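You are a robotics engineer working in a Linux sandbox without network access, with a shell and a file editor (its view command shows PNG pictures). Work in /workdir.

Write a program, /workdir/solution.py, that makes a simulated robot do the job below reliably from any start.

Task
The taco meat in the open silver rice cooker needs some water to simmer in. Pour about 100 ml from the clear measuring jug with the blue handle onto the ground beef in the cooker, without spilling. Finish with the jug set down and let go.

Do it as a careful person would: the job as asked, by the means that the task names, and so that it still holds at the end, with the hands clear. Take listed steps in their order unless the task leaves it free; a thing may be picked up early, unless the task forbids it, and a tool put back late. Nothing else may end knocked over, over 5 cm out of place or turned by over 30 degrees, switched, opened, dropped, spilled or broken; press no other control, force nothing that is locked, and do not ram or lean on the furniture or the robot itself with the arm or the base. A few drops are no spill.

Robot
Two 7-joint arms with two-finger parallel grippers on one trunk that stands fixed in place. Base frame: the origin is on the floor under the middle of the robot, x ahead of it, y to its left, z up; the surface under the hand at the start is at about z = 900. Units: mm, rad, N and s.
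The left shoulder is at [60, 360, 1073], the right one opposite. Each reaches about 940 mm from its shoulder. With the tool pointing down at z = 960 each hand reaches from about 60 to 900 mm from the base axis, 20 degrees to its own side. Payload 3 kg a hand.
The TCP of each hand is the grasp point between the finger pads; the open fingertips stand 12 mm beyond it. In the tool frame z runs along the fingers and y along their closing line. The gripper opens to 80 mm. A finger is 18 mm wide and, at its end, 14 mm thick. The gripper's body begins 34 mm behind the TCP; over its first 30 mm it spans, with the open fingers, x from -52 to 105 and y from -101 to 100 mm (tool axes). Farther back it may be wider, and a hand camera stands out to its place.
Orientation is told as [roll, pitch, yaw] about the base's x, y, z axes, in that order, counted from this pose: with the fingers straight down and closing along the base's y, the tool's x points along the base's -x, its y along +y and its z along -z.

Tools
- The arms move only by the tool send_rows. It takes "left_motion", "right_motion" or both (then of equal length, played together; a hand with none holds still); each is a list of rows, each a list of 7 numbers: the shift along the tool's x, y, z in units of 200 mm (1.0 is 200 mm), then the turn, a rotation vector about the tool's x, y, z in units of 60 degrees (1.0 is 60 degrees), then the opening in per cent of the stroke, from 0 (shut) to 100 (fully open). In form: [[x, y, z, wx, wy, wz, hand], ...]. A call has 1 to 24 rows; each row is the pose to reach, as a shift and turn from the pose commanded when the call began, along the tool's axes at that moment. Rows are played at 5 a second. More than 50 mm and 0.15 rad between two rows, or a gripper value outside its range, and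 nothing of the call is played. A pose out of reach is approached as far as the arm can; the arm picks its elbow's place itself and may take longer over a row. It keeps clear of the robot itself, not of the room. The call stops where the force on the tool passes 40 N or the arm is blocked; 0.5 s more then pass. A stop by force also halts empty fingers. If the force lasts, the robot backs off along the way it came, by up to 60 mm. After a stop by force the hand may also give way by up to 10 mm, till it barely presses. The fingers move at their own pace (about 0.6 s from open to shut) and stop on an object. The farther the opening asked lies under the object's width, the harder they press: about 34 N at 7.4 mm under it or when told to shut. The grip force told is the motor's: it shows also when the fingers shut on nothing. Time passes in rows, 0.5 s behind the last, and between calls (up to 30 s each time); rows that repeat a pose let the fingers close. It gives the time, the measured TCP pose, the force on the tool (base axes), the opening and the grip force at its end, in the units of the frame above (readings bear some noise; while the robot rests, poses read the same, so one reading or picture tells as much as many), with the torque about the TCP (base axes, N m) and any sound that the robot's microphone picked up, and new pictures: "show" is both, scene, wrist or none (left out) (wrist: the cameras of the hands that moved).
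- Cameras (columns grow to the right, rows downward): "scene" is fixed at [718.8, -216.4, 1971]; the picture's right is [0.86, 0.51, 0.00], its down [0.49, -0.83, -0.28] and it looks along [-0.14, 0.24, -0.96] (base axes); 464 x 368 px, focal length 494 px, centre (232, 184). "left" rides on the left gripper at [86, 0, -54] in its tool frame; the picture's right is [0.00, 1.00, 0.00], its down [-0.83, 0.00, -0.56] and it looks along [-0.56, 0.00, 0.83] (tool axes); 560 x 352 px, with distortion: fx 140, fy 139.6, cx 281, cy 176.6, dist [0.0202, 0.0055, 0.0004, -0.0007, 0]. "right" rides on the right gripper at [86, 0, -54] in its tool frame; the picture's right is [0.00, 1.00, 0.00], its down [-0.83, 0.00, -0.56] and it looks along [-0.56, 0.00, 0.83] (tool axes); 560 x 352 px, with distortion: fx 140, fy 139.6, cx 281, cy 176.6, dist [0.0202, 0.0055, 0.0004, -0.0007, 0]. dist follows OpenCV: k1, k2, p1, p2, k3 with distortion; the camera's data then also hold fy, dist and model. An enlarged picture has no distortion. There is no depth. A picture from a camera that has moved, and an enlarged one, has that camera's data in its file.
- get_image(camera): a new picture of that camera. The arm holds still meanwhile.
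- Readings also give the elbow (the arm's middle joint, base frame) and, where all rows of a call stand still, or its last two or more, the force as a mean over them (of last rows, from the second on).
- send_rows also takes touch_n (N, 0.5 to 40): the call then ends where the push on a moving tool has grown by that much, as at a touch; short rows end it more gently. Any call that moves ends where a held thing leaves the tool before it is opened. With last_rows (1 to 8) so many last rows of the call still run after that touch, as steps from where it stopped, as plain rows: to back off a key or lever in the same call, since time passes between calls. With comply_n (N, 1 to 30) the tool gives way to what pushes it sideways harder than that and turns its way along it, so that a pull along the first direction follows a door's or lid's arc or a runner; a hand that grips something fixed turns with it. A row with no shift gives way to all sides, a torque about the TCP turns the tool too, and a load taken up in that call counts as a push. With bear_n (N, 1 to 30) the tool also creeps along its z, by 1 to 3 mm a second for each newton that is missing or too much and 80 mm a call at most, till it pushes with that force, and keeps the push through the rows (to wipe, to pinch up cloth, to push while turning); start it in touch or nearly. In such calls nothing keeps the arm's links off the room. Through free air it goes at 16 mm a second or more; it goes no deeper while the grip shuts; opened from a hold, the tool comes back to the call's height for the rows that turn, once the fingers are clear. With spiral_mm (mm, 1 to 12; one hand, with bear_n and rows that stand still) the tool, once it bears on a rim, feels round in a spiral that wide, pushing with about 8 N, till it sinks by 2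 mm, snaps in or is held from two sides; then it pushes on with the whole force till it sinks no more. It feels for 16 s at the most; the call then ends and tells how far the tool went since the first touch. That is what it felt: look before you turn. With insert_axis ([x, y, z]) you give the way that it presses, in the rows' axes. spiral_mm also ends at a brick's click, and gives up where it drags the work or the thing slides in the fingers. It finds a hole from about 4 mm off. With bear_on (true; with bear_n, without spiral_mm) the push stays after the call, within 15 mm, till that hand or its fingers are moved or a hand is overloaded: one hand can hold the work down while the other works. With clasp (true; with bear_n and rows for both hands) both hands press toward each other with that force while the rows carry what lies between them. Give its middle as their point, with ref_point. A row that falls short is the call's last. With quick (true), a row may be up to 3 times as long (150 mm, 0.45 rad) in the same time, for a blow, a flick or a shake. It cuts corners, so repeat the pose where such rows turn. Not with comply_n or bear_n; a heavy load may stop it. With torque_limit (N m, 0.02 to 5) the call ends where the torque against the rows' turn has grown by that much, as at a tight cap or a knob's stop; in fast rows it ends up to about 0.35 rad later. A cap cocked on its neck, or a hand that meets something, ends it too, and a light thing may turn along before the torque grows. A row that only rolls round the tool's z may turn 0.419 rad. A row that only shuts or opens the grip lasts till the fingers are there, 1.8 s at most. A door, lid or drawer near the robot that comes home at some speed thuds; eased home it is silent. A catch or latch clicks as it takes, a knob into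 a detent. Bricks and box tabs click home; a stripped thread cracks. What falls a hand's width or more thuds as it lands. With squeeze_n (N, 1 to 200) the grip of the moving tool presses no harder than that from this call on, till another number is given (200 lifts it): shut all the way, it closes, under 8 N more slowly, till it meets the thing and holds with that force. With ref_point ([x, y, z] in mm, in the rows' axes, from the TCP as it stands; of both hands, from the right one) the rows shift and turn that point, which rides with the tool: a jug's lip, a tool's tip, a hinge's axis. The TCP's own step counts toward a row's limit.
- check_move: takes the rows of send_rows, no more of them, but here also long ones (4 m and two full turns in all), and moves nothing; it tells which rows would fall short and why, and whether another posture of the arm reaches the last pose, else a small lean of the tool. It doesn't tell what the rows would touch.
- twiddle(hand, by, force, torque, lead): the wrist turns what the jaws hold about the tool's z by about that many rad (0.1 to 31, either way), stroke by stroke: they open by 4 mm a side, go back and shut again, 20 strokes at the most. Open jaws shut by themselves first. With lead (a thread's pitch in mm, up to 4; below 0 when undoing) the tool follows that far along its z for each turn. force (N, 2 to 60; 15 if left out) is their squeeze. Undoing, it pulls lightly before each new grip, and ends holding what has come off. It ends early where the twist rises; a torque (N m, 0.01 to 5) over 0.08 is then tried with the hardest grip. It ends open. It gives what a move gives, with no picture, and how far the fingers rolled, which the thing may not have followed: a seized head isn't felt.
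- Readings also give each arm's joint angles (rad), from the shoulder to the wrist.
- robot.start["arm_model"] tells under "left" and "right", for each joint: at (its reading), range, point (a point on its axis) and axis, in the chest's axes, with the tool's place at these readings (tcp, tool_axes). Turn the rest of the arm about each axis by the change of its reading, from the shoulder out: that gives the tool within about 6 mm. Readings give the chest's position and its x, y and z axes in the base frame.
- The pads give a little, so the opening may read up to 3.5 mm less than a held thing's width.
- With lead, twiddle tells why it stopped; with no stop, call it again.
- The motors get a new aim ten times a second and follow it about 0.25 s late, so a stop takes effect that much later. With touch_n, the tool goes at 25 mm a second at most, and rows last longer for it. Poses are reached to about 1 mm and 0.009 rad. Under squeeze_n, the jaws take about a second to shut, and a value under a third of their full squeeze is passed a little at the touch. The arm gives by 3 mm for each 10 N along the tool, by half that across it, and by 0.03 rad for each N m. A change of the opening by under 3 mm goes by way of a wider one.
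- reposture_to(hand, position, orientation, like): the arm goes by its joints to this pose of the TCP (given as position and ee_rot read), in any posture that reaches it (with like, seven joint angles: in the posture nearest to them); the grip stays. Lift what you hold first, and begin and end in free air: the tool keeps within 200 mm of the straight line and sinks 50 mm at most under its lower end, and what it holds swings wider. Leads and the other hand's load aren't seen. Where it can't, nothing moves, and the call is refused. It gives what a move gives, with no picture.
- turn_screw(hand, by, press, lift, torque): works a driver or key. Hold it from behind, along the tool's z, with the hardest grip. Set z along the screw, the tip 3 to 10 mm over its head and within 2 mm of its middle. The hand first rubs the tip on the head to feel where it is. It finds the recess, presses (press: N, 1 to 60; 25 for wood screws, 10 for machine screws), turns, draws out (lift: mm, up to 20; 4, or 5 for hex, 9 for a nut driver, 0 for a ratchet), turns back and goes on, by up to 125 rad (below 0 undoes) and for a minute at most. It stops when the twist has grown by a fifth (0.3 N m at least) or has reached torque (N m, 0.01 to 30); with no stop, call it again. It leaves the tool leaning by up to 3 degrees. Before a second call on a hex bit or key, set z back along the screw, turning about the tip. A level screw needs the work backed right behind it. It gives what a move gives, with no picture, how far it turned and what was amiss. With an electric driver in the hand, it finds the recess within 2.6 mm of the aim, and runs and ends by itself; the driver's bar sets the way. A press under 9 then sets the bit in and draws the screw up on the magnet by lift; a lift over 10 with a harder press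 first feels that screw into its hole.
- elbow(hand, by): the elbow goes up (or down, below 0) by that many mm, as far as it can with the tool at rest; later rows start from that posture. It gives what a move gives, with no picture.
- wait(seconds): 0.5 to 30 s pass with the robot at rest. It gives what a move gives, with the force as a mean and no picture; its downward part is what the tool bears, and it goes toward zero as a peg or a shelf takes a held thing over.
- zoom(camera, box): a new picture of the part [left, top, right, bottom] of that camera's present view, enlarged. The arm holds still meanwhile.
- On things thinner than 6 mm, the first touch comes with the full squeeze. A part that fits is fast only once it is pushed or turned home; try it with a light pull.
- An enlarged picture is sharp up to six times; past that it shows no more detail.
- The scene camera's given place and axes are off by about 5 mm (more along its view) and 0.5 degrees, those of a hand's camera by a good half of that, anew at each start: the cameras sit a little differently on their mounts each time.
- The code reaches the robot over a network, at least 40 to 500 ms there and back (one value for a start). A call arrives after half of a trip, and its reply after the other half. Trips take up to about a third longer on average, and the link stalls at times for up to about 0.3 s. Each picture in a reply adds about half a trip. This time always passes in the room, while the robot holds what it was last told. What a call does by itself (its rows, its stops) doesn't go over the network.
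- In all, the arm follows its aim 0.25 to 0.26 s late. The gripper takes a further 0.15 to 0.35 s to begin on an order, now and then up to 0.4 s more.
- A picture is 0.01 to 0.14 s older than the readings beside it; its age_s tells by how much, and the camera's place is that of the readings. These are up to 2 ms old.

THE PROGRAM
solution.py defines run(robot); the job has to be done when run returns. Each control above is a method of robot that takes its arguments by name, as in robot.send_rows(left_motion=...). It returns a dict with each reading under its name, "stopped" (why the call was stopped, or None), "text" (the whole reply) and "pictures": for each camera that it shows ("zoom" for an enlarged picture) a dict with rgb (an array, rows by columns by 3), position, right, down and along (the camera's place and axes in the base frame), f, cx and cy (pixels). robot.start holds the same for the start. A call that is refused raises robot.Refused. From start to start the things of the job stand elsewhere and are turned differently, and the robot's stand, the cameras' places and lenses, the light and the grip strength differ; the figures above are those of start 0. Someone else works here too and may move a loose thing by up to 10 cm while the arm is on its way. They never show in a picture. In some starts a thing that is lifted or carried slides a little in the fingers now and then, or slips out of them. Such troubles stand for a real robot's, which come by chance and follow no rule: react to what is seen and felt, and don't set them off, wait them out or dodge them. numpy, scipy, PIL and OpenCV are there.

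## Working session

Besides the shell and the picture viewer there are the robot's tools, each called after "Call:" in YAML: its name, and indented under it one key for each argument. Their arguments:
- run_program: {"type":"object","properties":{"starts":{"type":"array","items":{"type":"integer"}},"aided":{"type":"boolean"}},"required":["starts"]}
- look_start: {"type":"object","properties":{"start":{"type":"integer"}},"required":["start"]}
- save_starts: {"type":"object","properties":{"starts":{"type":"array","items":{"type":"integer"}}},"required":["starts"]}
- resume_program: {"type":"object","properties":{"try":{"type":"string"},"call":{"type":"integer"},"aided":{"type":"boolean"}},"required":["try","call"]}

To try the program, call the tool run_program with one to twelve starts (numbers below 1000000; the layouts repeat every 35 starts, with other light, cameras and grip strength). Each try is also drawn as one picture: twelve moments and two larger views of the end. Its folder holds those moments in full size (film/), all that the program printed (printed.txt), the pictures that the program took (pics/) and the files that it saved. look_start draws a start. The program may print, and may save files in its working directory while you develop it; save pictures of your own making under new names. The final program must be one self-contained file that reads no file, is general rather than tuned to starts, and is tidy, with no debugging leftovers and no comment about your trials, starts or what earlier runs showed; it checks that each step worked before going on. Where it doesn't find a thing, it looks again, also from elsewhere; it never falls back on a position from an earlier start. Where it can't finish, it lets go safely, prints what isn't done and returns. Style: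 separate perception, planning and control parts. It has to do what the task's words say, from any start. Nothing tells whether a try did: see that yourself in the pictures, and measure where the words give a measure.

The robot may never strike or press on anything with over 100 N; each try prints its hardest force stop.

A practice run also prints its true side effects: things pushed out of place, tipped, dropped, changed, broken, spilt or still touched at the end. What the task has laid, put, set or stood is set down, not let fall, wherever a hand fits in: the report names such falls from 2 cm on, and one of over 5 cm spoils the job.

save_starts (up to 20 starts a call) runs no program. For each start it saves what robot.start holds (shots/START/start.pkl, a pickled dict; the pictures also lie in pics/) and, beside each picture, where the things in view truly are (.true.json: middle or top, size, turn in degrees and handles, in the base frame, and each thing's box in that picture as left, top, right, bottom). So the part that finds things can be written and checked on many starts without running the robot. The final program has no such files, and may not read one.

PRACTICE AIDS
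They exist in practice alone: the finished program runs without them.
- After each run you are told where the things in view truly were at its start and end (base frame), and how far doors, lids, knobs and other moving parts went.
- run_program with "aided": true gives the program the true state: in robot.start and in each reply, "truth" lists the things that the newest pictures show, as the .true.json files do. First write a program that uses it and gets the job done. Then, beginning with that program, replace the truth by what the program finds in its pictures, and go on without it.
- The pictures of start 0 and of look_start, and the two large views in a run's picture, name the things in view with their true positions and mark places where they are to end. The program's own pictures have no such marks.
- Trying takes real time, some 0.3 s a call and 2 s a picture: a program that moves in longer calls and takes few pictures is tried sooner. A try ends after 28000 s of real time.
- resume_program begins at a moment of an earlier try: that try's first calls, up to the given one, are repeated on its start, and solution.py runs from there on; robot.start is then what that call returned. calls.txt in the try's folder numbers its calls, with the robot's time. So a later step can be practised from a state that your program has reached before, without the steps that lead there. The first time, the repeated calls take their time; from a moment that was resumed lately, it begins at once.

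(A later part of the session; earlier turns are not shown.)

View /workdir/v/a.png

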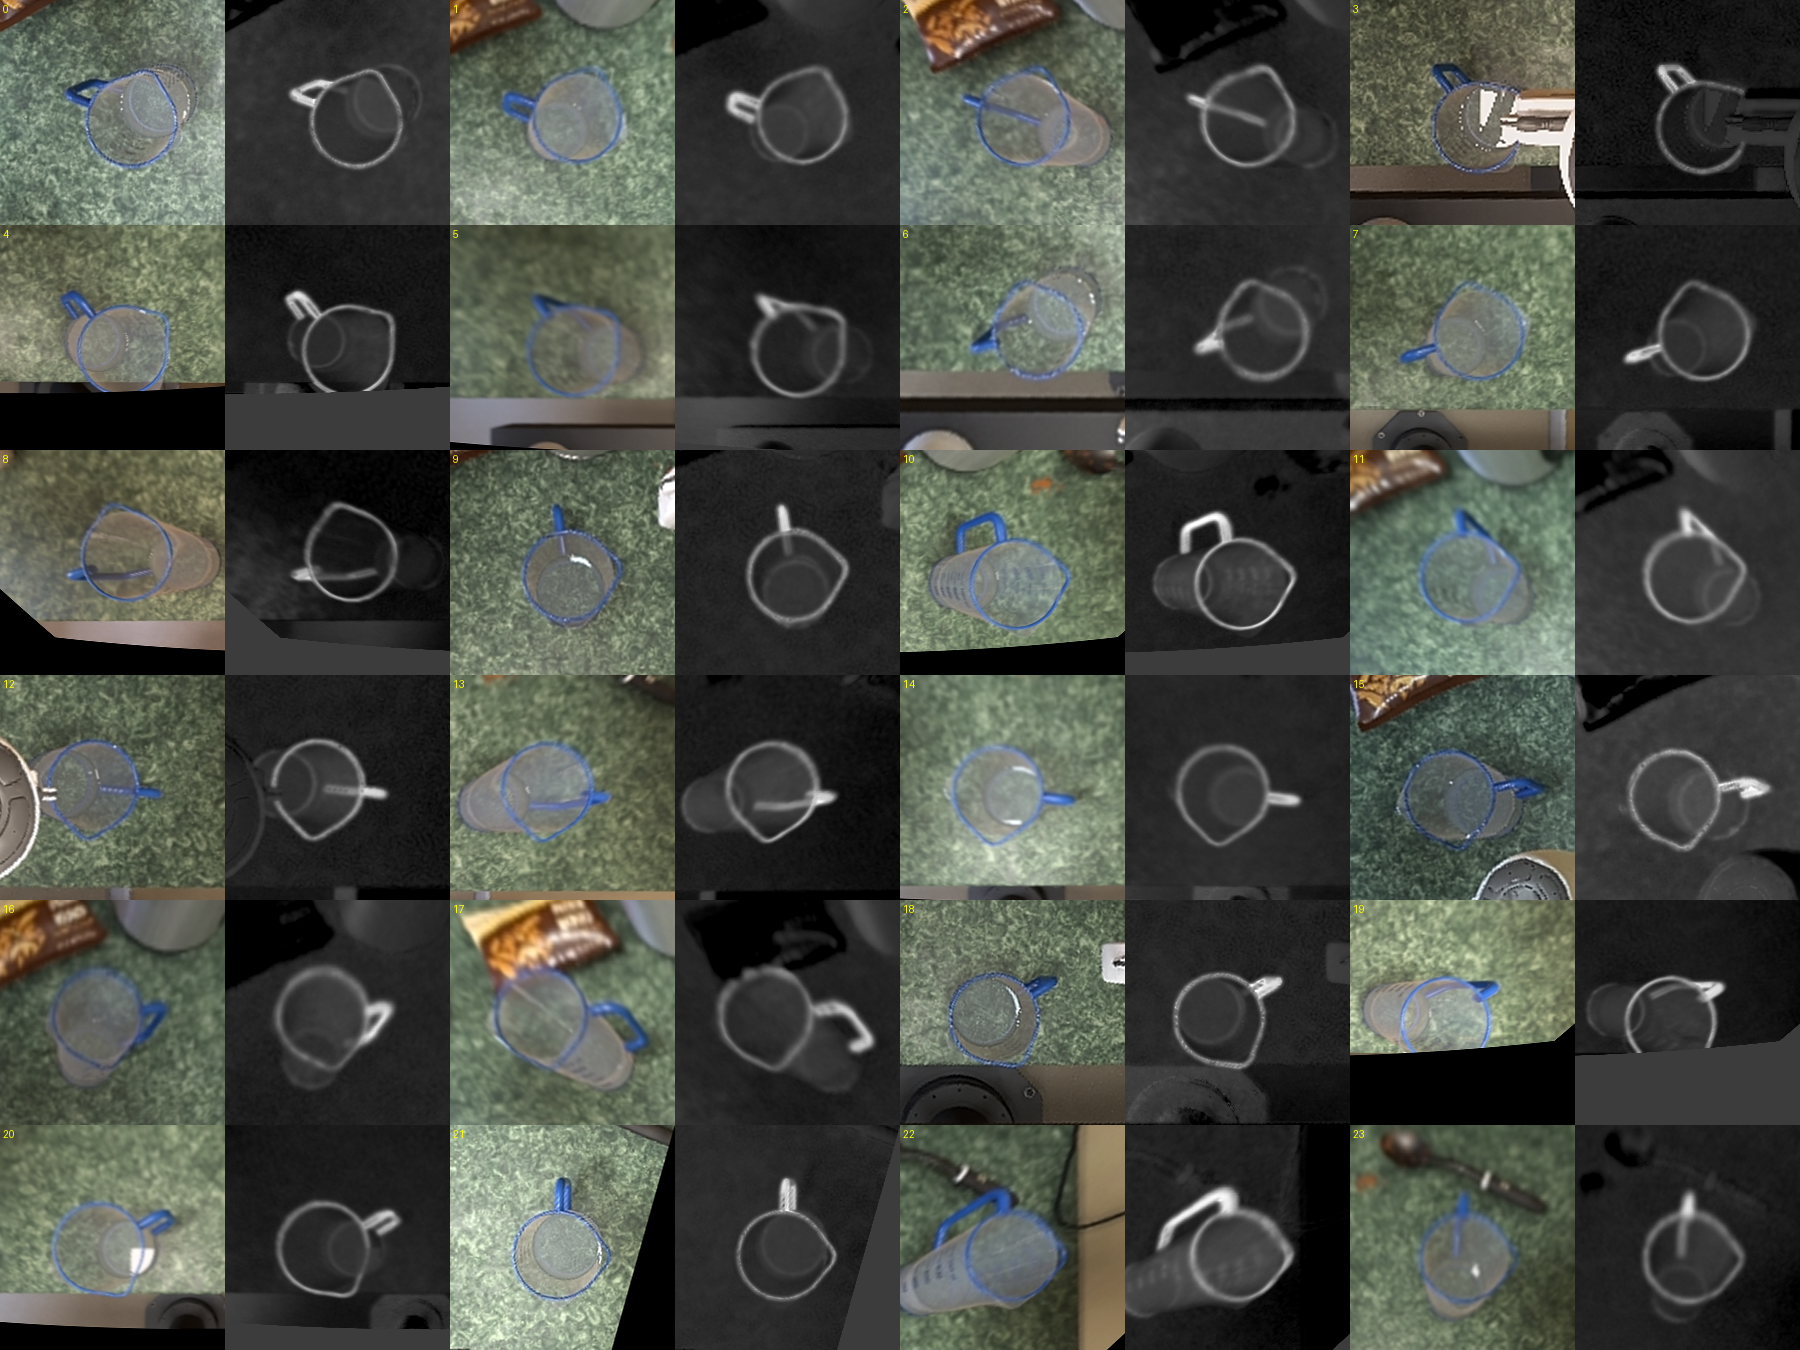

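View /workdir/v/b.png

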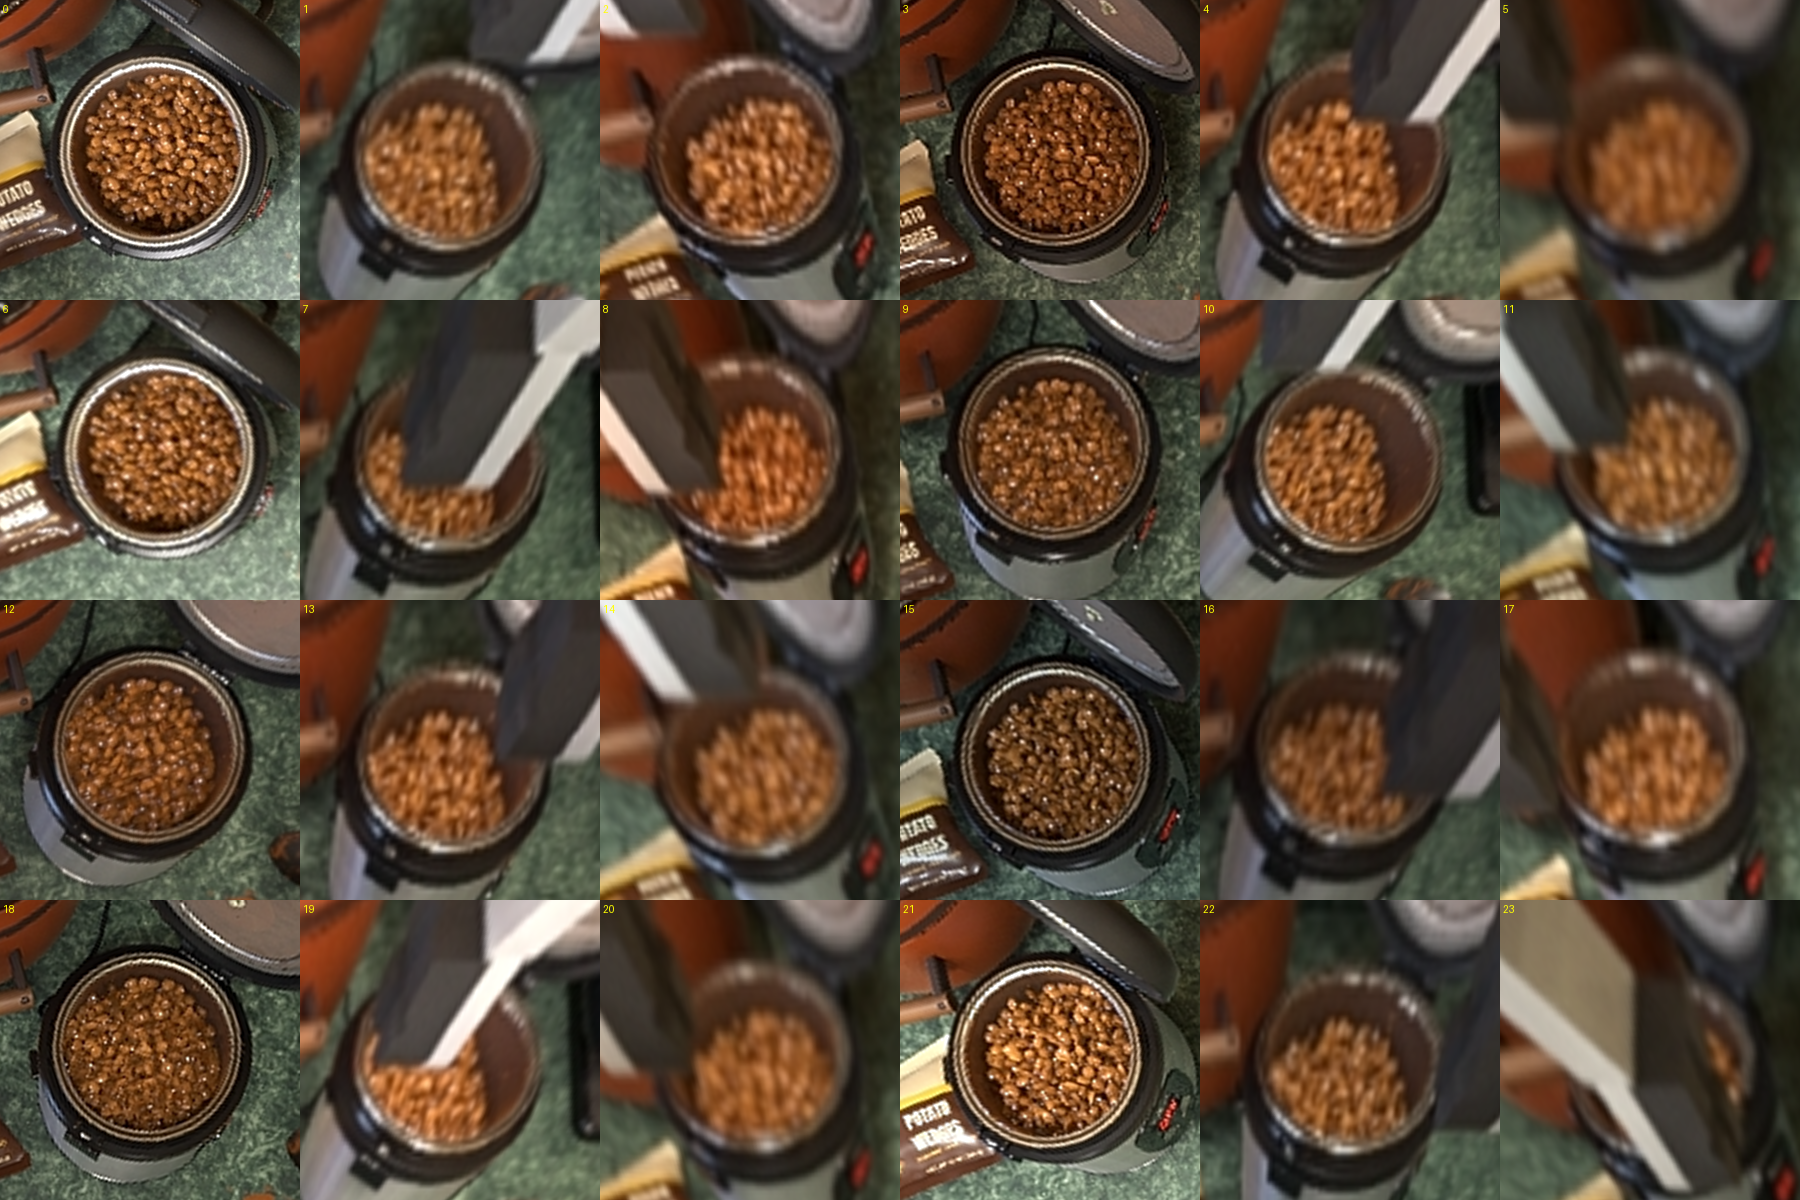

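```bash
cd /workdir; ls; cat lib0.py; cat kin.py; cat exp1.py
```

```text
an1.py
an2.py
an3.py
exp1.py
kin.py
lib0.py
mont.py
pics
runs
shots
solution.py
start0
summ.py
tl.py
v
import numpy as np, cv2, pickle
from scipy.spatial.transform import Rotation as Rot
from PIL import Image
R0=np.diag([-1.,1.,-1.])
def rpy2R(r): return Rot.from_euler('xyz',r).as_matrix()@R0
def R2rpy(R): return Rot.from_matrix(R@R0).as_euler('xyz')
def project(pic,P):
    P=np.atleast_2d(P)-pic['position']
    x=P@pic['right'];y=P@pic['down'];z=P@pic['along']
    x=x/z;y=y/z
    if 'dist' in pic:
        k1,k2,p1,p2,k3=pic['dist'];r2=x*x+y*y
        g=1+k1*r2+k2*r2*r2+k3*r2**3
        x,y=x*g+2*p1*x*y+p2*(r2+2*x*x),y*g+p1*(r2+2*y*y)+2*p2*x*y
    return np.c_[pic['cx']+pic['f']*x,pic['cy']+pic.get('fy',pic['f'])*y]
class Arm:
    def __init__(s,robot,side):
        s.r=robot;s.side=side
        s.p=np.array(robot.start[side+'_position'],float);s.R=rpy2R(robot.start[side+'_ee_rot']);s.open=100
        s.last=robot.start
    def sync(s,rep):
        s.p=np.array(rep[s.side+'_position'],float);s.R=rpy2R(rep[s.side+'_ee_rot'])
    def rows(s,poses):
        out=[]
        for p,R,o in poses:
            out.append([*(s.R.T@(p-s.p)/200),*(Rot.from_matrix(s.R.T@R).as_rotvec()/(np.pi/3)),o])
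        return [[float(v) for v in r] for r in out]
    def play(s,poses,**kw):
        for i in range(0,len(poses),24):
            ch=poses[i:i+24]
            rep=s.r.send_rows(**{s.side+'_motion':s.rows(ch)},**kw)
            s.last=rep
            if rep['stopped']:
                print('STOP',rep['stopped']);s.sync(rep);return rep
            s.p,s.R,s.open=ch[-1]
            err=np.linalg.norm(np.array(rep[s.side+'_position'])-s.p)
            if err>6: print('SHORT',err,rep['text'][:300]);raise SystemExit
        return rep
    def line(s,p=None,R=None,o=None,step=40,ang=0.12,n=None):
        p=s.p if p is None else np.array(p,float);R=s.R if R is None else R;o=s.open if o is None else o
        rv=Rot.from_matrix(s.R.T@R).as_rotvec()
        n=n or max(1,int(np.ceil(max(np.linalg.norm(p-s.p)/step,np.linalg.norm(rv)/ang))))
        return [(s.p+(p-s.p)*k/n,s.R@Rot.from_rotvec(rv*k/n).as_matrix(),o) for k in range(1,n+1)]
    def go(s,p=None,R=None,o=None,step=40,ang=0.12,n=None,**kw):
        return s.play(s.line(p,R,o,step,ang,n),**kw)
def toolR(az,pitch):
    """fingers point toward azimuth az, pitch below the horizontal; camera on top"""
    z=np.array([np.cos(az)*np.cos(pitch),np.sin(az)*np.cos(pitch),-np.sin(pitch)])
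    y=np.array([-np.sin(az),np.cos(az),0.]);x=np.cross(y,z)
    return np.c_[x,y,z]
def save(pic,name):
    Image.fromarray(np.asarray(pic['rgb']).astype(np.uint8)).save(name+'.png');pickle.dump(pic,open(name+'.pkl','wb'))
def zoom_at(robot,cam,pic,P,r):
    c=project(pic,P)[0];d=(np.array(P)-pic['position'])@pic['along'];h=r*pic['f']/np.linalg.norm(np.array(P)-pic['position'])
    H,W=pic['rgb'].shape[:2]
    box=[int(max(0,c[0]-h)),int(max(0,c[1]-h)),int(min(W,c[0]+h)),int(min(H,c[1]+h))]
    return robot.zoom(camera=cam,box=box)
import numpy as np
from scipy.spatial.transform import Rotation as Rot
def axrot(a,t):
    K=np.array([[0,-a[2],a[1]],[a[2],0,-a[0]],[-a[1],a[0],0]])
    return np.eye(3)+np.sin(t)*K+(1-np.cos(t))*K@K
def logR(R):
    v=np.array([R[2,1]-R[1,2],R[0,2]-R[2,0],R[1,0]-R[0,1]])/2;s=np.linalg.norm(v);c=(np.trace(R)-1)/2
    if s<1e-6: return v if c>0 else Rot.from_matrix(R).as_rotvec()
    return v/s*np.arctan2(s,c)
class Kin:
    def __init__(s,start,side):
        m=start['arm_model'][side];C=np.array(start['chest axes']).T;c=np.array(start['chest position'])
        s.at=np.array(m['at']);s.rng=np.array(m['range']);s.pt=np.array(m['point'])@C.T+c;s.ax=np.array(m['axis'])@C.T
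        s.ax/=np.linalg.norm(s.ax,axis=1,keepdims=True)
        s.tcp=C@np.array(m['tcp'])+c;s.R=C@np.array(m['tool_axes']).T
    def fk(s,q):
        R=np.eye(3);t=np.zeros(3);P=np.empty((7,3));A=np.empty((7,3))
        for i in range(7):
            P[i]=R@s.pt[i]+t;A[i]=R@s.ax[i]
            Ri=axrot(s.ax[i],q[i]-s.at[i]);t=t+R@(s.pt[i]-Ri@s.pt[i]);R=R@Ri
        return R@s.tcp+t,R@s.R,P,A
    def ik(s,p,R,q0,it=60,null=0.0):
        q=np.array(q0,float);mid=s.rng.mean(1);half=(s.rng[:,1]-s.rng[:,0])/2
        for k in range(it):
            pp,RR,P,A=s.fk(q)
            e=np.r_[(p-pp)/300,logR(R@RR.T)]
            if np.linalg.norm(e)<1e-3 and (null==0 or k>it-10): return q,True
            J=np.vstack([np.cross(A,pp-P).T/300,A.T])
            Ji=J.T@np.linalg.inv(J@J.T+1e-3*np.eye(6))
            dq=Ji@e
            if null and k<it-12:
                x=(q-mid)/half;g=-null*x**5
                dq+=g-Ji@(J@g)
            n=np.abs(dq).max()
            if n>0.4:dq*=0.4/n
            q=np.clip(q+dq,s.rng[:,0],s.rng[:,1])
        return q,False
    def margin(s,q): return np.minimum(q-s.rng[:,0],s.rng[:,1]-q)
def Rz(a): return axrot([0,0,1.],a)
def Ry(a): return axrot([0,1.,0],a)
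def grip(al,ga,s,r=78,h=133):
    w=np.array([0,s*np.cos(al),np.sin(al)]);e=np.array([1.,0,0])
    z=-(np.cos(ga)*w+np.sin(ga)*e);x=np.cos(ga)*e-np.sin(ga)*w
    return np.array([r,0,h]),np.c_[x,np.cross(z,x),z]
LIP=np.array([-60,0,145.])
def lipz(th,back):
    sl=np.pi/2-th+np.radians(4)
    return 1062+18+min((116-back)*np.tan(min(sl,1.5)),145*np.sin(sl))
def pour(pot,eaz,th,back=22):
    Rj=Rz(eaz)@Ry(-th);lip=np.r_[pot[:2]+back*np.array([np.cos(eaz),np.sin(eaz)]),lipz(th,back)]
    return lip-Rj@LIP,Rj
def things(rep): return {t['name']:t for t in rep['truth']}
def jug(robot,cam='scene'):
    return things(robot.get_image(camera=cam)).get('measuring jug')
LOG=[]
def show(tag,robot,side,T=2,pic=True):
    rep=robot.wait(seconds=T)
    j=(jug(robot,side) or jug(robot)) if pic else None
    M=np.array(rep[side+'_moment']);F=np.array(rep[side+'_mean force'])
    print(tag,'t',rep['t'],'F',F,'M',M,'gap',rep[side+'_finger_gap'],'p',rep[side+'_position'],'q',rep[side+'_joint angles'],j and (j['handles'][0],j['yaw'],'tilt',j['tilt'],j['foot_top_z']))
    return rep
def lookR(p,t):
    a=t-p;a=a/np.linalg.norm(a)
    return toolR(np.arctan2(a[1],a[0]),np.arcsin(-a[2])+np.radians(34))
def run(robot):
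    side='left';s=1;eaz=np.radians(103)
    A=Arm(robot,side);K=Kin(robot.start,side);B=Arm(robot,'right')
    T=things(robot.start);j=T['measuring jug'];pot=np.array(T['inner pot']['centre'])
    yaw=np.radians(j['yaw']);e=np.array([np.cos(yaw),np.sin(yaw),0])
    ax=np.array(j['handles'][0])-99*e;ax[2]=900
    gp,gR=grip(np.radians(15),np.radians(28),s)
    Rj=Rz(yaw);g=ax+Rj@gp;R=Rj@gR
    pre=g-R[:,2]*60
    op=np.array([450,-400,1450]);B.go(op,lookR(op,np.r_[pot[:2],1130]))
    A.go(pre+[0,0,120],R);show('high',robot,side)
    A.go(pre,R,45);show('pre',robot,side)
    A.go(g,R,step=10,touch_n=6);show('at',robot,side)
    A.go(o=0);A.go(o=0,n=2);show('shut',robot,side)
    for dz in [3,8,20,60]:
        A.go(g+[0,0,dz],step=5);show(f'+{dz}',robot,side)
    def jp(pj,Rj): return pj+Rj@gp,Rj@gR
    A.go(g+[0,0,200],step=15);show('up',robot,side,10)
    A.go(*jp(*pour(pot,eaz,np.radians(30))),step=15,ang=0.05,show='both');show('over',robot,side,10)
    for a,b in [(30,45),(45,58),(58,62),(62,64),(64,66),(66,68),(68,70),(70,72),(72,74)]:
        A.play([(*jp(*pour(pot,eaz,np.radians(t))),0) for t in np.linspace(a,b,9)[1:]],show='both')
        rep=robot.get_image(camera='right')
        zoom_at(robot,'right',rep['pictures']['right'],np.r_[pot[:2],1130],160)
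        show(f'th{b}',robot,side,3,False)
        show(f'th{b}',robot,side,10)
    A.play([(*jp(*pour(pot,eaz,np.radians(t))),0) for t in np.linspace(74,30,17)[1:]],show='both')
    show('back',robot,side,20)
    A.go(g+[0,0,200],R,step=15,ang=0.05);show('up',robot,side)
    A.go(g+[0,0,15],R,step=15);show('low',robot,side)
    A.go(g,R,step=3);show('down',robot,side)
    A.go(o=45);A.go(pre,step=10);show('out',robot,side)
    rep=robot.get_image(camera=side)
    zoom_at(robot,side,rep['pictures'][side],ax+[0,0,40],80)
```

```bash
cd /workdir; cat tl.py mont.py an3.py; ls runs; cat runs/009_start21/printed.txt | head -100; cat runs/009_start21/calls.txt | head -70
```

```text
import json, numpy as np, cv2
from PIL import Image
from lib0 import project
def load(f):
    f=f.replace('.png','')
    d=json.load(open(f+'.json'))
    for k in ['position','right','down','along','dist']:
        if k in d: d[k]=np.array(d[k],float)
    d['rgb']=np.array(Image.open(f+'.png').convert('RGB'))
    return d
def ray(pic,uv):
    uv=np.atleast_2d(np.array(uv,float))
    if 'dist' in pic:
        K=np.array([[pic['f'],0,pic['cx']],[0,pic['fy'],pic['cy']],[0,0,1]])
        xy=cv2.undistortPointsIter(uv[:,None],K,pic['dist'],None,None,(3,100,1e-8))[:,0]
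    else: xy=(uv-[pic['cx'],pic['cy']])/pic['f']
    d=xy[:,:1]*pic['right']+xy[:,1:]*pic['down']+pic['along']
    return d/np.linalg.norm(d,axis=1,keepdims=True)
def onplane(pic,uv,p0,n):
    d=ray(pic,uv);n=np.array(n,float)
    return pic['position']+d*(((np.array(p0)-pic['position'])@n)/(d@n))[:,None]
def tri(obs):
    A=np.zeros((3,3));b=np.zeros(3)
    for pic,uv in obs:
        d=ray(pic,uv)[0];M=np.eye(3)-np.outer(d,d);A+=M;b+=M@pic['position']
    return np.linalg.solve(A,b)
def rectify(pic,o,ex,ey,xr,yr,s=4,grid=10):
    xs=np.arange(xr[0],xr[1],1/s);ys=np.arange(yr[1],yr[0],-1/s)
    X,Y=np.meshgrid(xs,ys)
    P=np.array(o)+X.reshape(-1,1)*ex+Y.reshape(-1,1)*ey
    uv=project(pic,P).astype(np.float32).reshape(*X.shape,2)
    im=cv2.remap(pic['rgb'],uv[...,0],uv[...,1],cv2.INTER_CUBIC)
    if grid:
        ov=im.copy()
        for x in range(int(np.ceil(xr[0]/grid)*grid),int(xr[1]),grid):
            c=int((x-xr[0])*s);cv2.line(ov,(c,0),(c,im.shape[0]),(255,0,0),1);cv2.putText(im,str(x),(c+1,10),0,0.35,(255,255,0))
        for y in range(int(np.ceil(yr[0]/grid)*grid),int(yr[1]),grid):
            c=int((yr[1]-y)*s);cv2.line(ov,(0,c),(im.shape[1],c),(255,0,0),1);cv2.putText(im,str(y),(0,c-1),0,0.35,(255,255,0))
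        im=cv2.addWeighted(im,0.7,ov,0.3,0)
    return im
import sys, numpy as np
from PIL import Image, ImageDraw
def mont(files, out, cols=4, scale=1.0, labels=None):
    ims=[Image.open(f).convert('RGB') if isinstance(f,str) else Image.fromarray(f) for f in files]
    ims=[im.resize((int(im.width*scale),int(im.height*scale)),Image.LANCZOS) for im in ims]
    w=max(i.width for i in ims);h=max(i.height for i in ims)
    rows=(len(ims)+cols-1)//cols
    M=Image.new('RGB',(w*cols,h*rows))
    d=ImageDraw.Draw(M)
    for k,im in enumerate(ims):
        M.paste(im,((k%cols)*w,(k//cols)*h))
        d.text(((k%cols)*w+3,(k//cols)*h+3),str(labels[k] if labels else k),fill=(255,255,0))
    M.save(out)
if __name__=='__main__':
    mont(sys.argv[4:],sys.argv[1],int(sys.argv[2]),float(sys.argv[3]),[f.split('/')[-1] for f in sys.argv[4:]])
from tl import *
from mont import mont
import pickle
def truth(s):
    th={}
    for c in ['scene','left','right']:
        for t in json.load(open(f'shots/{s}/pics/000_{c}.true.json'))['things']: th.setdefault(t['name'],t)
    return th
def blue(rgb):
    a=np.log(rgb.astype(np.float32)+12)
    return a[...,2]-0.5*(a[...,0]+a[...,1])
if __name__=='__main__':
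    ims=[];ims2=[]
    for s in [0,6,9,14,26,31,33,34]:
        d=pickle.load(open(f'shots/{s}/start.pkl','rb'));T=truth(s)
        for c in ['scene','left','right']:
            p=d['pictures'][c];j=T['measuring jug']['centre']
            im=rectify(p,[j[0],j[1],1044],np.array([0,-1.,0]),np.array([1.,0,0]),(-150,150),(-150,150),0.75,0)
            b=blue(im);b=np.clip((b+0.3)*200,0,255).astype(np.uint8)
            ims.append(np.hstack([im,np.dstack([b]*3)]))
            j=T['inner pot']['centre']
            ims2.append(rectify(p,[j[0],j[1],1059],np.array([0,-1.,0]),np.array([1.,0,0]),(-150,150),(-150,150),1,0))
    mont(ims,'v/a.png',4,1.0);mont(ims2,'v/b.png',6,1.0)
003_start0
004_start14
005_start7
006_start2
006_start42
007_start42
007_start7
008_start13
009_start21
STOP stopped in row 9 (right hand): the arm was blocked (forearm on something outside); the commanded pose is now the measured one
high t 8.2 F [-0.12  0.05 -0.06] M [ 0.01 -0.03  0.01] gap 80.1 p [359.1, 65.0, 1167.5] q [0.236, -0.279, 0.953, 2.288, -0.962, 1.688, 0.719] ([378.0, 113.0, 988.0], 166.0, 'tilt', 0, [900.0, 1045.0])
pre t 12.2 F [0.22 0.13 0.04] M [-0.02  0.03  0.  ] gap 36.1 p [359.9, 65.0, 1046.5] q [0.208, 0.079, 1.049, 2.346, -1.082, 1.773, 1.07] ([378.0, 113.0, 988.0], 166.0, 'tilt', 0, [900.0, 1045.0])
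at t 17.7 F [0.31 0.03 0.11] M [0.03 0.01 0.  ] gap 36.1 p [399.3, 110.0, 1032.5] q [0.134, -0.009, 0.974, 2.449, -1.145, 1.611, 1.051] ([378.0, 113.0, 988.0], 166.0, 'tilt', 0, [900.0, 1045.0])
shut t 22.5 F [ 0.04  0.04 -0.14] M [-0.06 -0.26 -0.03] gap 14.5 p [399.6, 109.7, 1032.6] q [0.134, -0.003, 0.976, 2.447, -1.148, 1.616, 1.056] ([378.0, 114.0, 990.0], 166.0, 'tilt', 1, [900.0, 1047.0])
+3 t 25.9 F [ 0.51 -0.18 -1.43] M [-0.06 -0.11 -0.01] gap 14.1 p [398.9, 109.5, 1035.7] q [0.134, -0.017, 0.974, 2.447, -1.14, 1.611, 1.044] ([376.0, 115.0, 993.0], 166.0, 'tilt', 2, [899.0, 1051.0])
+8 t 29.3 F [ 0.53 -0.22 -1.66] M [-0.03 -0.09 -0.02] gap 13.9 p [398.7, 109.1, 1040.4] q [0.136, -0.035, 0.974, 2.447, -1.133, 1.606, 1.028] ([374.0, 115.0, 998.0], 165.0, 'tilt', 4, [898.0, 1057.0])
+20 t 33.2 F [ 0.13 -0.05 -4.54] M [ 0.02  0.27 -0.05] gap 13.6 p [398.4, 107.6, 1052.0] q [0.14, -0.072, 0.969, 2.442, -1.114, 1.595, 0.993] ([372.0, 114.0, 1010.0], 165.0, 'tilt', 6, [904.0, 1069.0])
+60 t 38.0 F [-0.09  0.18 -4.4 ] M [0.04 0.26 0.  ] gap 13.6 p [398.1, 107.6, 1092.5] q [0.159, -0.204, 0.93, 2.433, -1.059, 1.553, 0.873] ([372.0, 114.0, 1051.0], 165.0, 'tilt', 6, [945.0, 1110.0])
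up t 51.2 F [ 0.03  0.03 -4.5 ] M [ 0.06  0.28 -0.01] gap 13.6 p [398.2, 109.5, 1232.6] q [0.222, -0.454, 0.782, 2.307, -0.993, 1.55, 0.515] ([372.0, 116.0, 1191.0], 165.0, 'tilt', 7, [1085.0, 1250.0])
over t 69.4 F [ 0.01  0.03 -4.45] M [ 0.05  0.02 -0.01] gap 13.9 p [791.4, 210.9, 1269.2] q [-0.134, 0.201, 0.29, 1.756, -0.812, 0.094, -1.171] ([781.0, 254.0, 1247.0], 102.0, 'tilt', 36, [1082.0, 1298.0])
th45 t 75.6 F [-0.05  0.01 -4.66] M [-0.03  0.01 -0.01] gap 13.9 p [797.4, 192.4, 1276.5] q [-0.082, 0.223, 0.318, 1.651, -0.866, 0.34, -1.332] None
th45 t 86.2 F [ 0.01 -0.07 -4.53] M [-0.05 -0.05 -0.03] gap 13.9 p [797.4, 192.4, 1276.5] q [-0.082, 0.223, 0.318, 1.651, -0.866, 0.34, -1.332] ([786.0, 239.0, 1266.0], 101.0, 'tilt', 51, [1088.0, 1308.0])
th58 t 92.2 F [ 0.02 -0.03 -4.18] M [-0.1   0.01  0.01] gap 13.8 p [801.0, 170.2, 1258.9] q [0.005, 0.271, 0.307, 1.581, -1.011, 0.522, -1.374] None
th58 t 102.8 F [-0.06  0.05 -3.77] M [-0.07 -0.01  0.02] gap 13.8 p [801.0, 170.2, 1258.9] q [0.005, 0.271, 0.307, 1.581, -1.011, 0.522, -1.374] ([790.0, 218.0, 1259.0], 101.0, 'tilt', 63, [1078.0, 1292.0])
th62 t 108.8 F [-0.03 -0.12 -3.4 ] M [-0.16 -0.05  0.  ] gap 13.8 p [802.3, 161.8, 1255.0] q [0.033, 0.29, 0.307, 1.553, -1.044, 0.585, -1.4] None
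th62 t 119.4 F [-0.06  0.03 -3.12] M [-0.12 -0.04 -0.01] gap 13.8 p [802.2, 161.8, 1255.0] q [0.033, 0.29, 0.307, 1.553, -1.044, 0.585, -1.4] ([791.0, 210.0, 1259.0], 100.0, 'tilt', 67, [1078.0, 1289.0])
th64 t 125.4 F [ 0.06  0.02 -2.99] M [-0.12 -0.06  0.02] gap 13.8 p [803.9, 157.1, 1253.8] q [0.049, 0.304, 0.307, 1.532, -1.059, 0.618, -1.415] None
th64 t 135.9 F [ 0.02  0.05 -2.87] M [-0.12 -0.06  0.04] gap 13.8 p [803.9, 157.1, 1253.8] q [0.049, 0.304, 0.307, 1.532, -1.059, 0.618, -1.415] ([793.0, 205.0, 1259.0], 100.0, 'tilt', 69, [1079.0, 1287.0])
th66 t 142.0 F [-0.07  0.08 -2.78] M [-0.16 -0.04  0.05] gap 13.6 p [804.9, 153.4, 1251.6] q [0.065, 0.316, 0.305, 1.517, -1.079, 0.648, -1.428] None
th66 t 152.5 F [-0.04 -0.12 -2.69] M [-0.13 -0.03  0.  ] gap 13.6 p [804.9, 153.4, 1251.7] q [0.065, 0.316, 0.305, 1.517, -1.079, 0.648, -1.428] ([794.0, 201.0, 1259.0], 100.0, 'tilt', 71, [1080.0, 1285.0])
th68 t 158.6 F [ 0.07 -0.09 -2.65] M [-0.15 -0.02  0.04] gap 13.6 p [805.4, 148.4, 1250.5] q [0.082, 0.328, 0.305, 1.499, -1.094, 0.681, -1.443] None
th68 t 169.1 F [-0.03  0.02 -2.45] M [-0.12 -0.03 -0.02] gap 13.6 p [805.4, 148.4, 1250.5] q [0.082, 0.328, 0.305, 1.499, -1.094, 0.681, -1.443] ([795.0, 196.0, 1259.0], 99.0, 'tilt', 73, [1081.0, 1284.0])
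th70 t 175.1 F [-0.05 -0.02 -2.39] M [-0.12 -0.02  0.  ] gap 13.6 p [807.0, 144.8, 1247.7] q [0.094, 0.34, 0.304, 1.484, -1.108, 0.705, -1.456] None
th70 t 185.7 F [ 0.06 -0.06 -2.43] M [-0.1  -0.05  0.  ] gap 13.6 p [807.0, 144.8, 1247.7] q [0.094, 0.34, 0.304, 1.484, -1.108, 0.705, -1.456] ([796.0, 192.0, 1258.0], 98.0, 'tilt', 74, [1081.0, 1282.0])
th72 t 191.7 F [-0.11 -0.11 -2.38] M [-0.13 -0.04 -0.02] gap 13.6 p [807.5, 140.9, 1245.9] q [0.11, 0.353, 0.302, 1.468, -1.124, 0.735, -1.473] None
th72 t 202.3 F [-0.02 -0.04 -2.27] M [-0.11 -0.02  0.02] gap 13.5 p [807.5, 140.9, 1246.0] q [0.11, 0.353, 0.302, 1.468, -1.124, 0.735, -1.473] ([797.0, 188.0, 1257.0], 96.0, 'tilt', 76, [1082.0, 1280.0])
th74 t 208.3 F [-0.14  0.02 -2.11] M [-0.08 -0.03  0.01] gap 13.5 p [807.9, 137.2, 1243.5] q [0.126, 0.365, 0.3, 1.454, -1.138, 0.768, -1.494] None
th74 t 218.8 F [ 0.05  0.01 -2.05] M [-0.1  -0.01 -0.02] gap 13.5 p [807.9, 137.2, 1243.5] q [0.126, 0.365, 0.3, 1.454, -1.138, 0.768, -1.494] ([798.0, 184.0, 1257.0], 94.0, 'tilt', 79, [1083.0, 1278.0])
back t 243.3 F [ 0.05 -0.01 -1.97] M [-0.01  0.02 -0.01] gap 13.5 p [792.8, 210.9, 1269.7] q [-0.126, 0.204, 0.283, 1.752, -0.796, 0.096, -1.192] ([783.0, 254.0, 1247.0], 101.0, 'tilt', 35, [1084.0, 1298.0])
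up t 252.8 F [-0.08 -0.16 -2.02] M [ 0.04  0.09 -0.02] gap 13.5 p [398.6, 107.0, 1231.2] q [0.241, -0.435, 0.773, 2.299, -1.002, 1.567, 0.522] ([373.0, 114.0, 1189.0], 164.0, 'tilt', 6, [1086.0, 1249.0])
low t 259.3 F [-0.02 -0.05 -2.04] M [0.04 0.1  0.  ] gap 13.5 p [399.2, 108.0, 1046.3] q [0.176, -0.045, 0.934, 2.44, -1.126, 1.607, 1.009] ([373.0, 115.0, 1004.0], 164.0, 'tilt', 6, [900.0, 1064.0])
down t 263.5 F [-0.24  0.25  0.85] M [-0.08 -0.16  0.  ] gap 13.5 p [399.0, 108.0, 1032.8] q [0.178, 0.005, 0.935, 2.44, -1.15, 1.627, 1.059] ([376.0, 113.0, 989.0], 164.0, 'tilt', 0, [900.0, 1046.0])
out t 269.3 F [ 0.05 -0.02  0.11] M [0.02 0.01 0.01] gap 36.3 p [357.9, 64.9, 1045.3] q [0.26, 0.072, 0.997, 2.347, -1.072, 1.766, 1.065] ([375.0, 113.0, 988.0], 164.0, 'tilt', 0, [900.0, 1045.0])
1 2.5 s send_rows
2 5.7 s send_rows
3 8.2 s wait
4 8.3 s get_image
5 9.6 s send_rows
6 12.2 s wait
7 12.2 s get_image
8 15.2 s send_rows
9 17.7 s wait
10 17.8 s get_image
11 19.0 s send_rows
12 19.9 s send_rows
13 22.5 s wait
14 22.5 s get_image
15 23.3 s send_rows
16 25.9 s wait
17 25.9 s get_image
18 26.7 s send_rows
19 29.3 s wait
20 29.3 s get_image
21 30.6 s send_rows
22 33.2 s wait
23 33.2 s get_image
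24 35.4 s send_rows
25 38.0 s wait
26 38.0 s get_image
27 40.6 s send_rows
28 51.2 s wait
29 51.2 s get_image
30 57.4 s send_rows
31 58.8 s send_rows
32 69.4 s wait
33 69.5 s get_image
34 71.8 s send_rows
35 72.0 s get_image
36 72.1 s zoom
37 75.6 s wait
38 86.2 s wait
39 86.2 s get_image
40 88.4 s send_rows
41 88.5 s get_image
42 88.6 s zoom
43 92.2 s wait
44 102.8 s wait
45 102.8 s get_image
46 105.0 s send_rows
47 105.1 s get_image
48 105.2 s zoom
49 108.8 s wait
50 119.4 s wait
51 119.4 s get_image
52 121.6 s send_rows
53 121.7 s get_image
54 121.8 s zoom
55 125.4 s wait
56 135.9 s wait
57 136.0 s get_image
58 138.2 s send_rows
59 138.3 s get_image
60 138.4 s zoom
61 142.0 s wait
62 152.5 s wait
63 152.6 s get_image
64 154.8 s send_rows
65 154.9 s get_image
66 155.0 s zoom
67 158.6 s wait
68 169.1 s wait
69 169.2 s get_image
70 171.4 s send_rows
```

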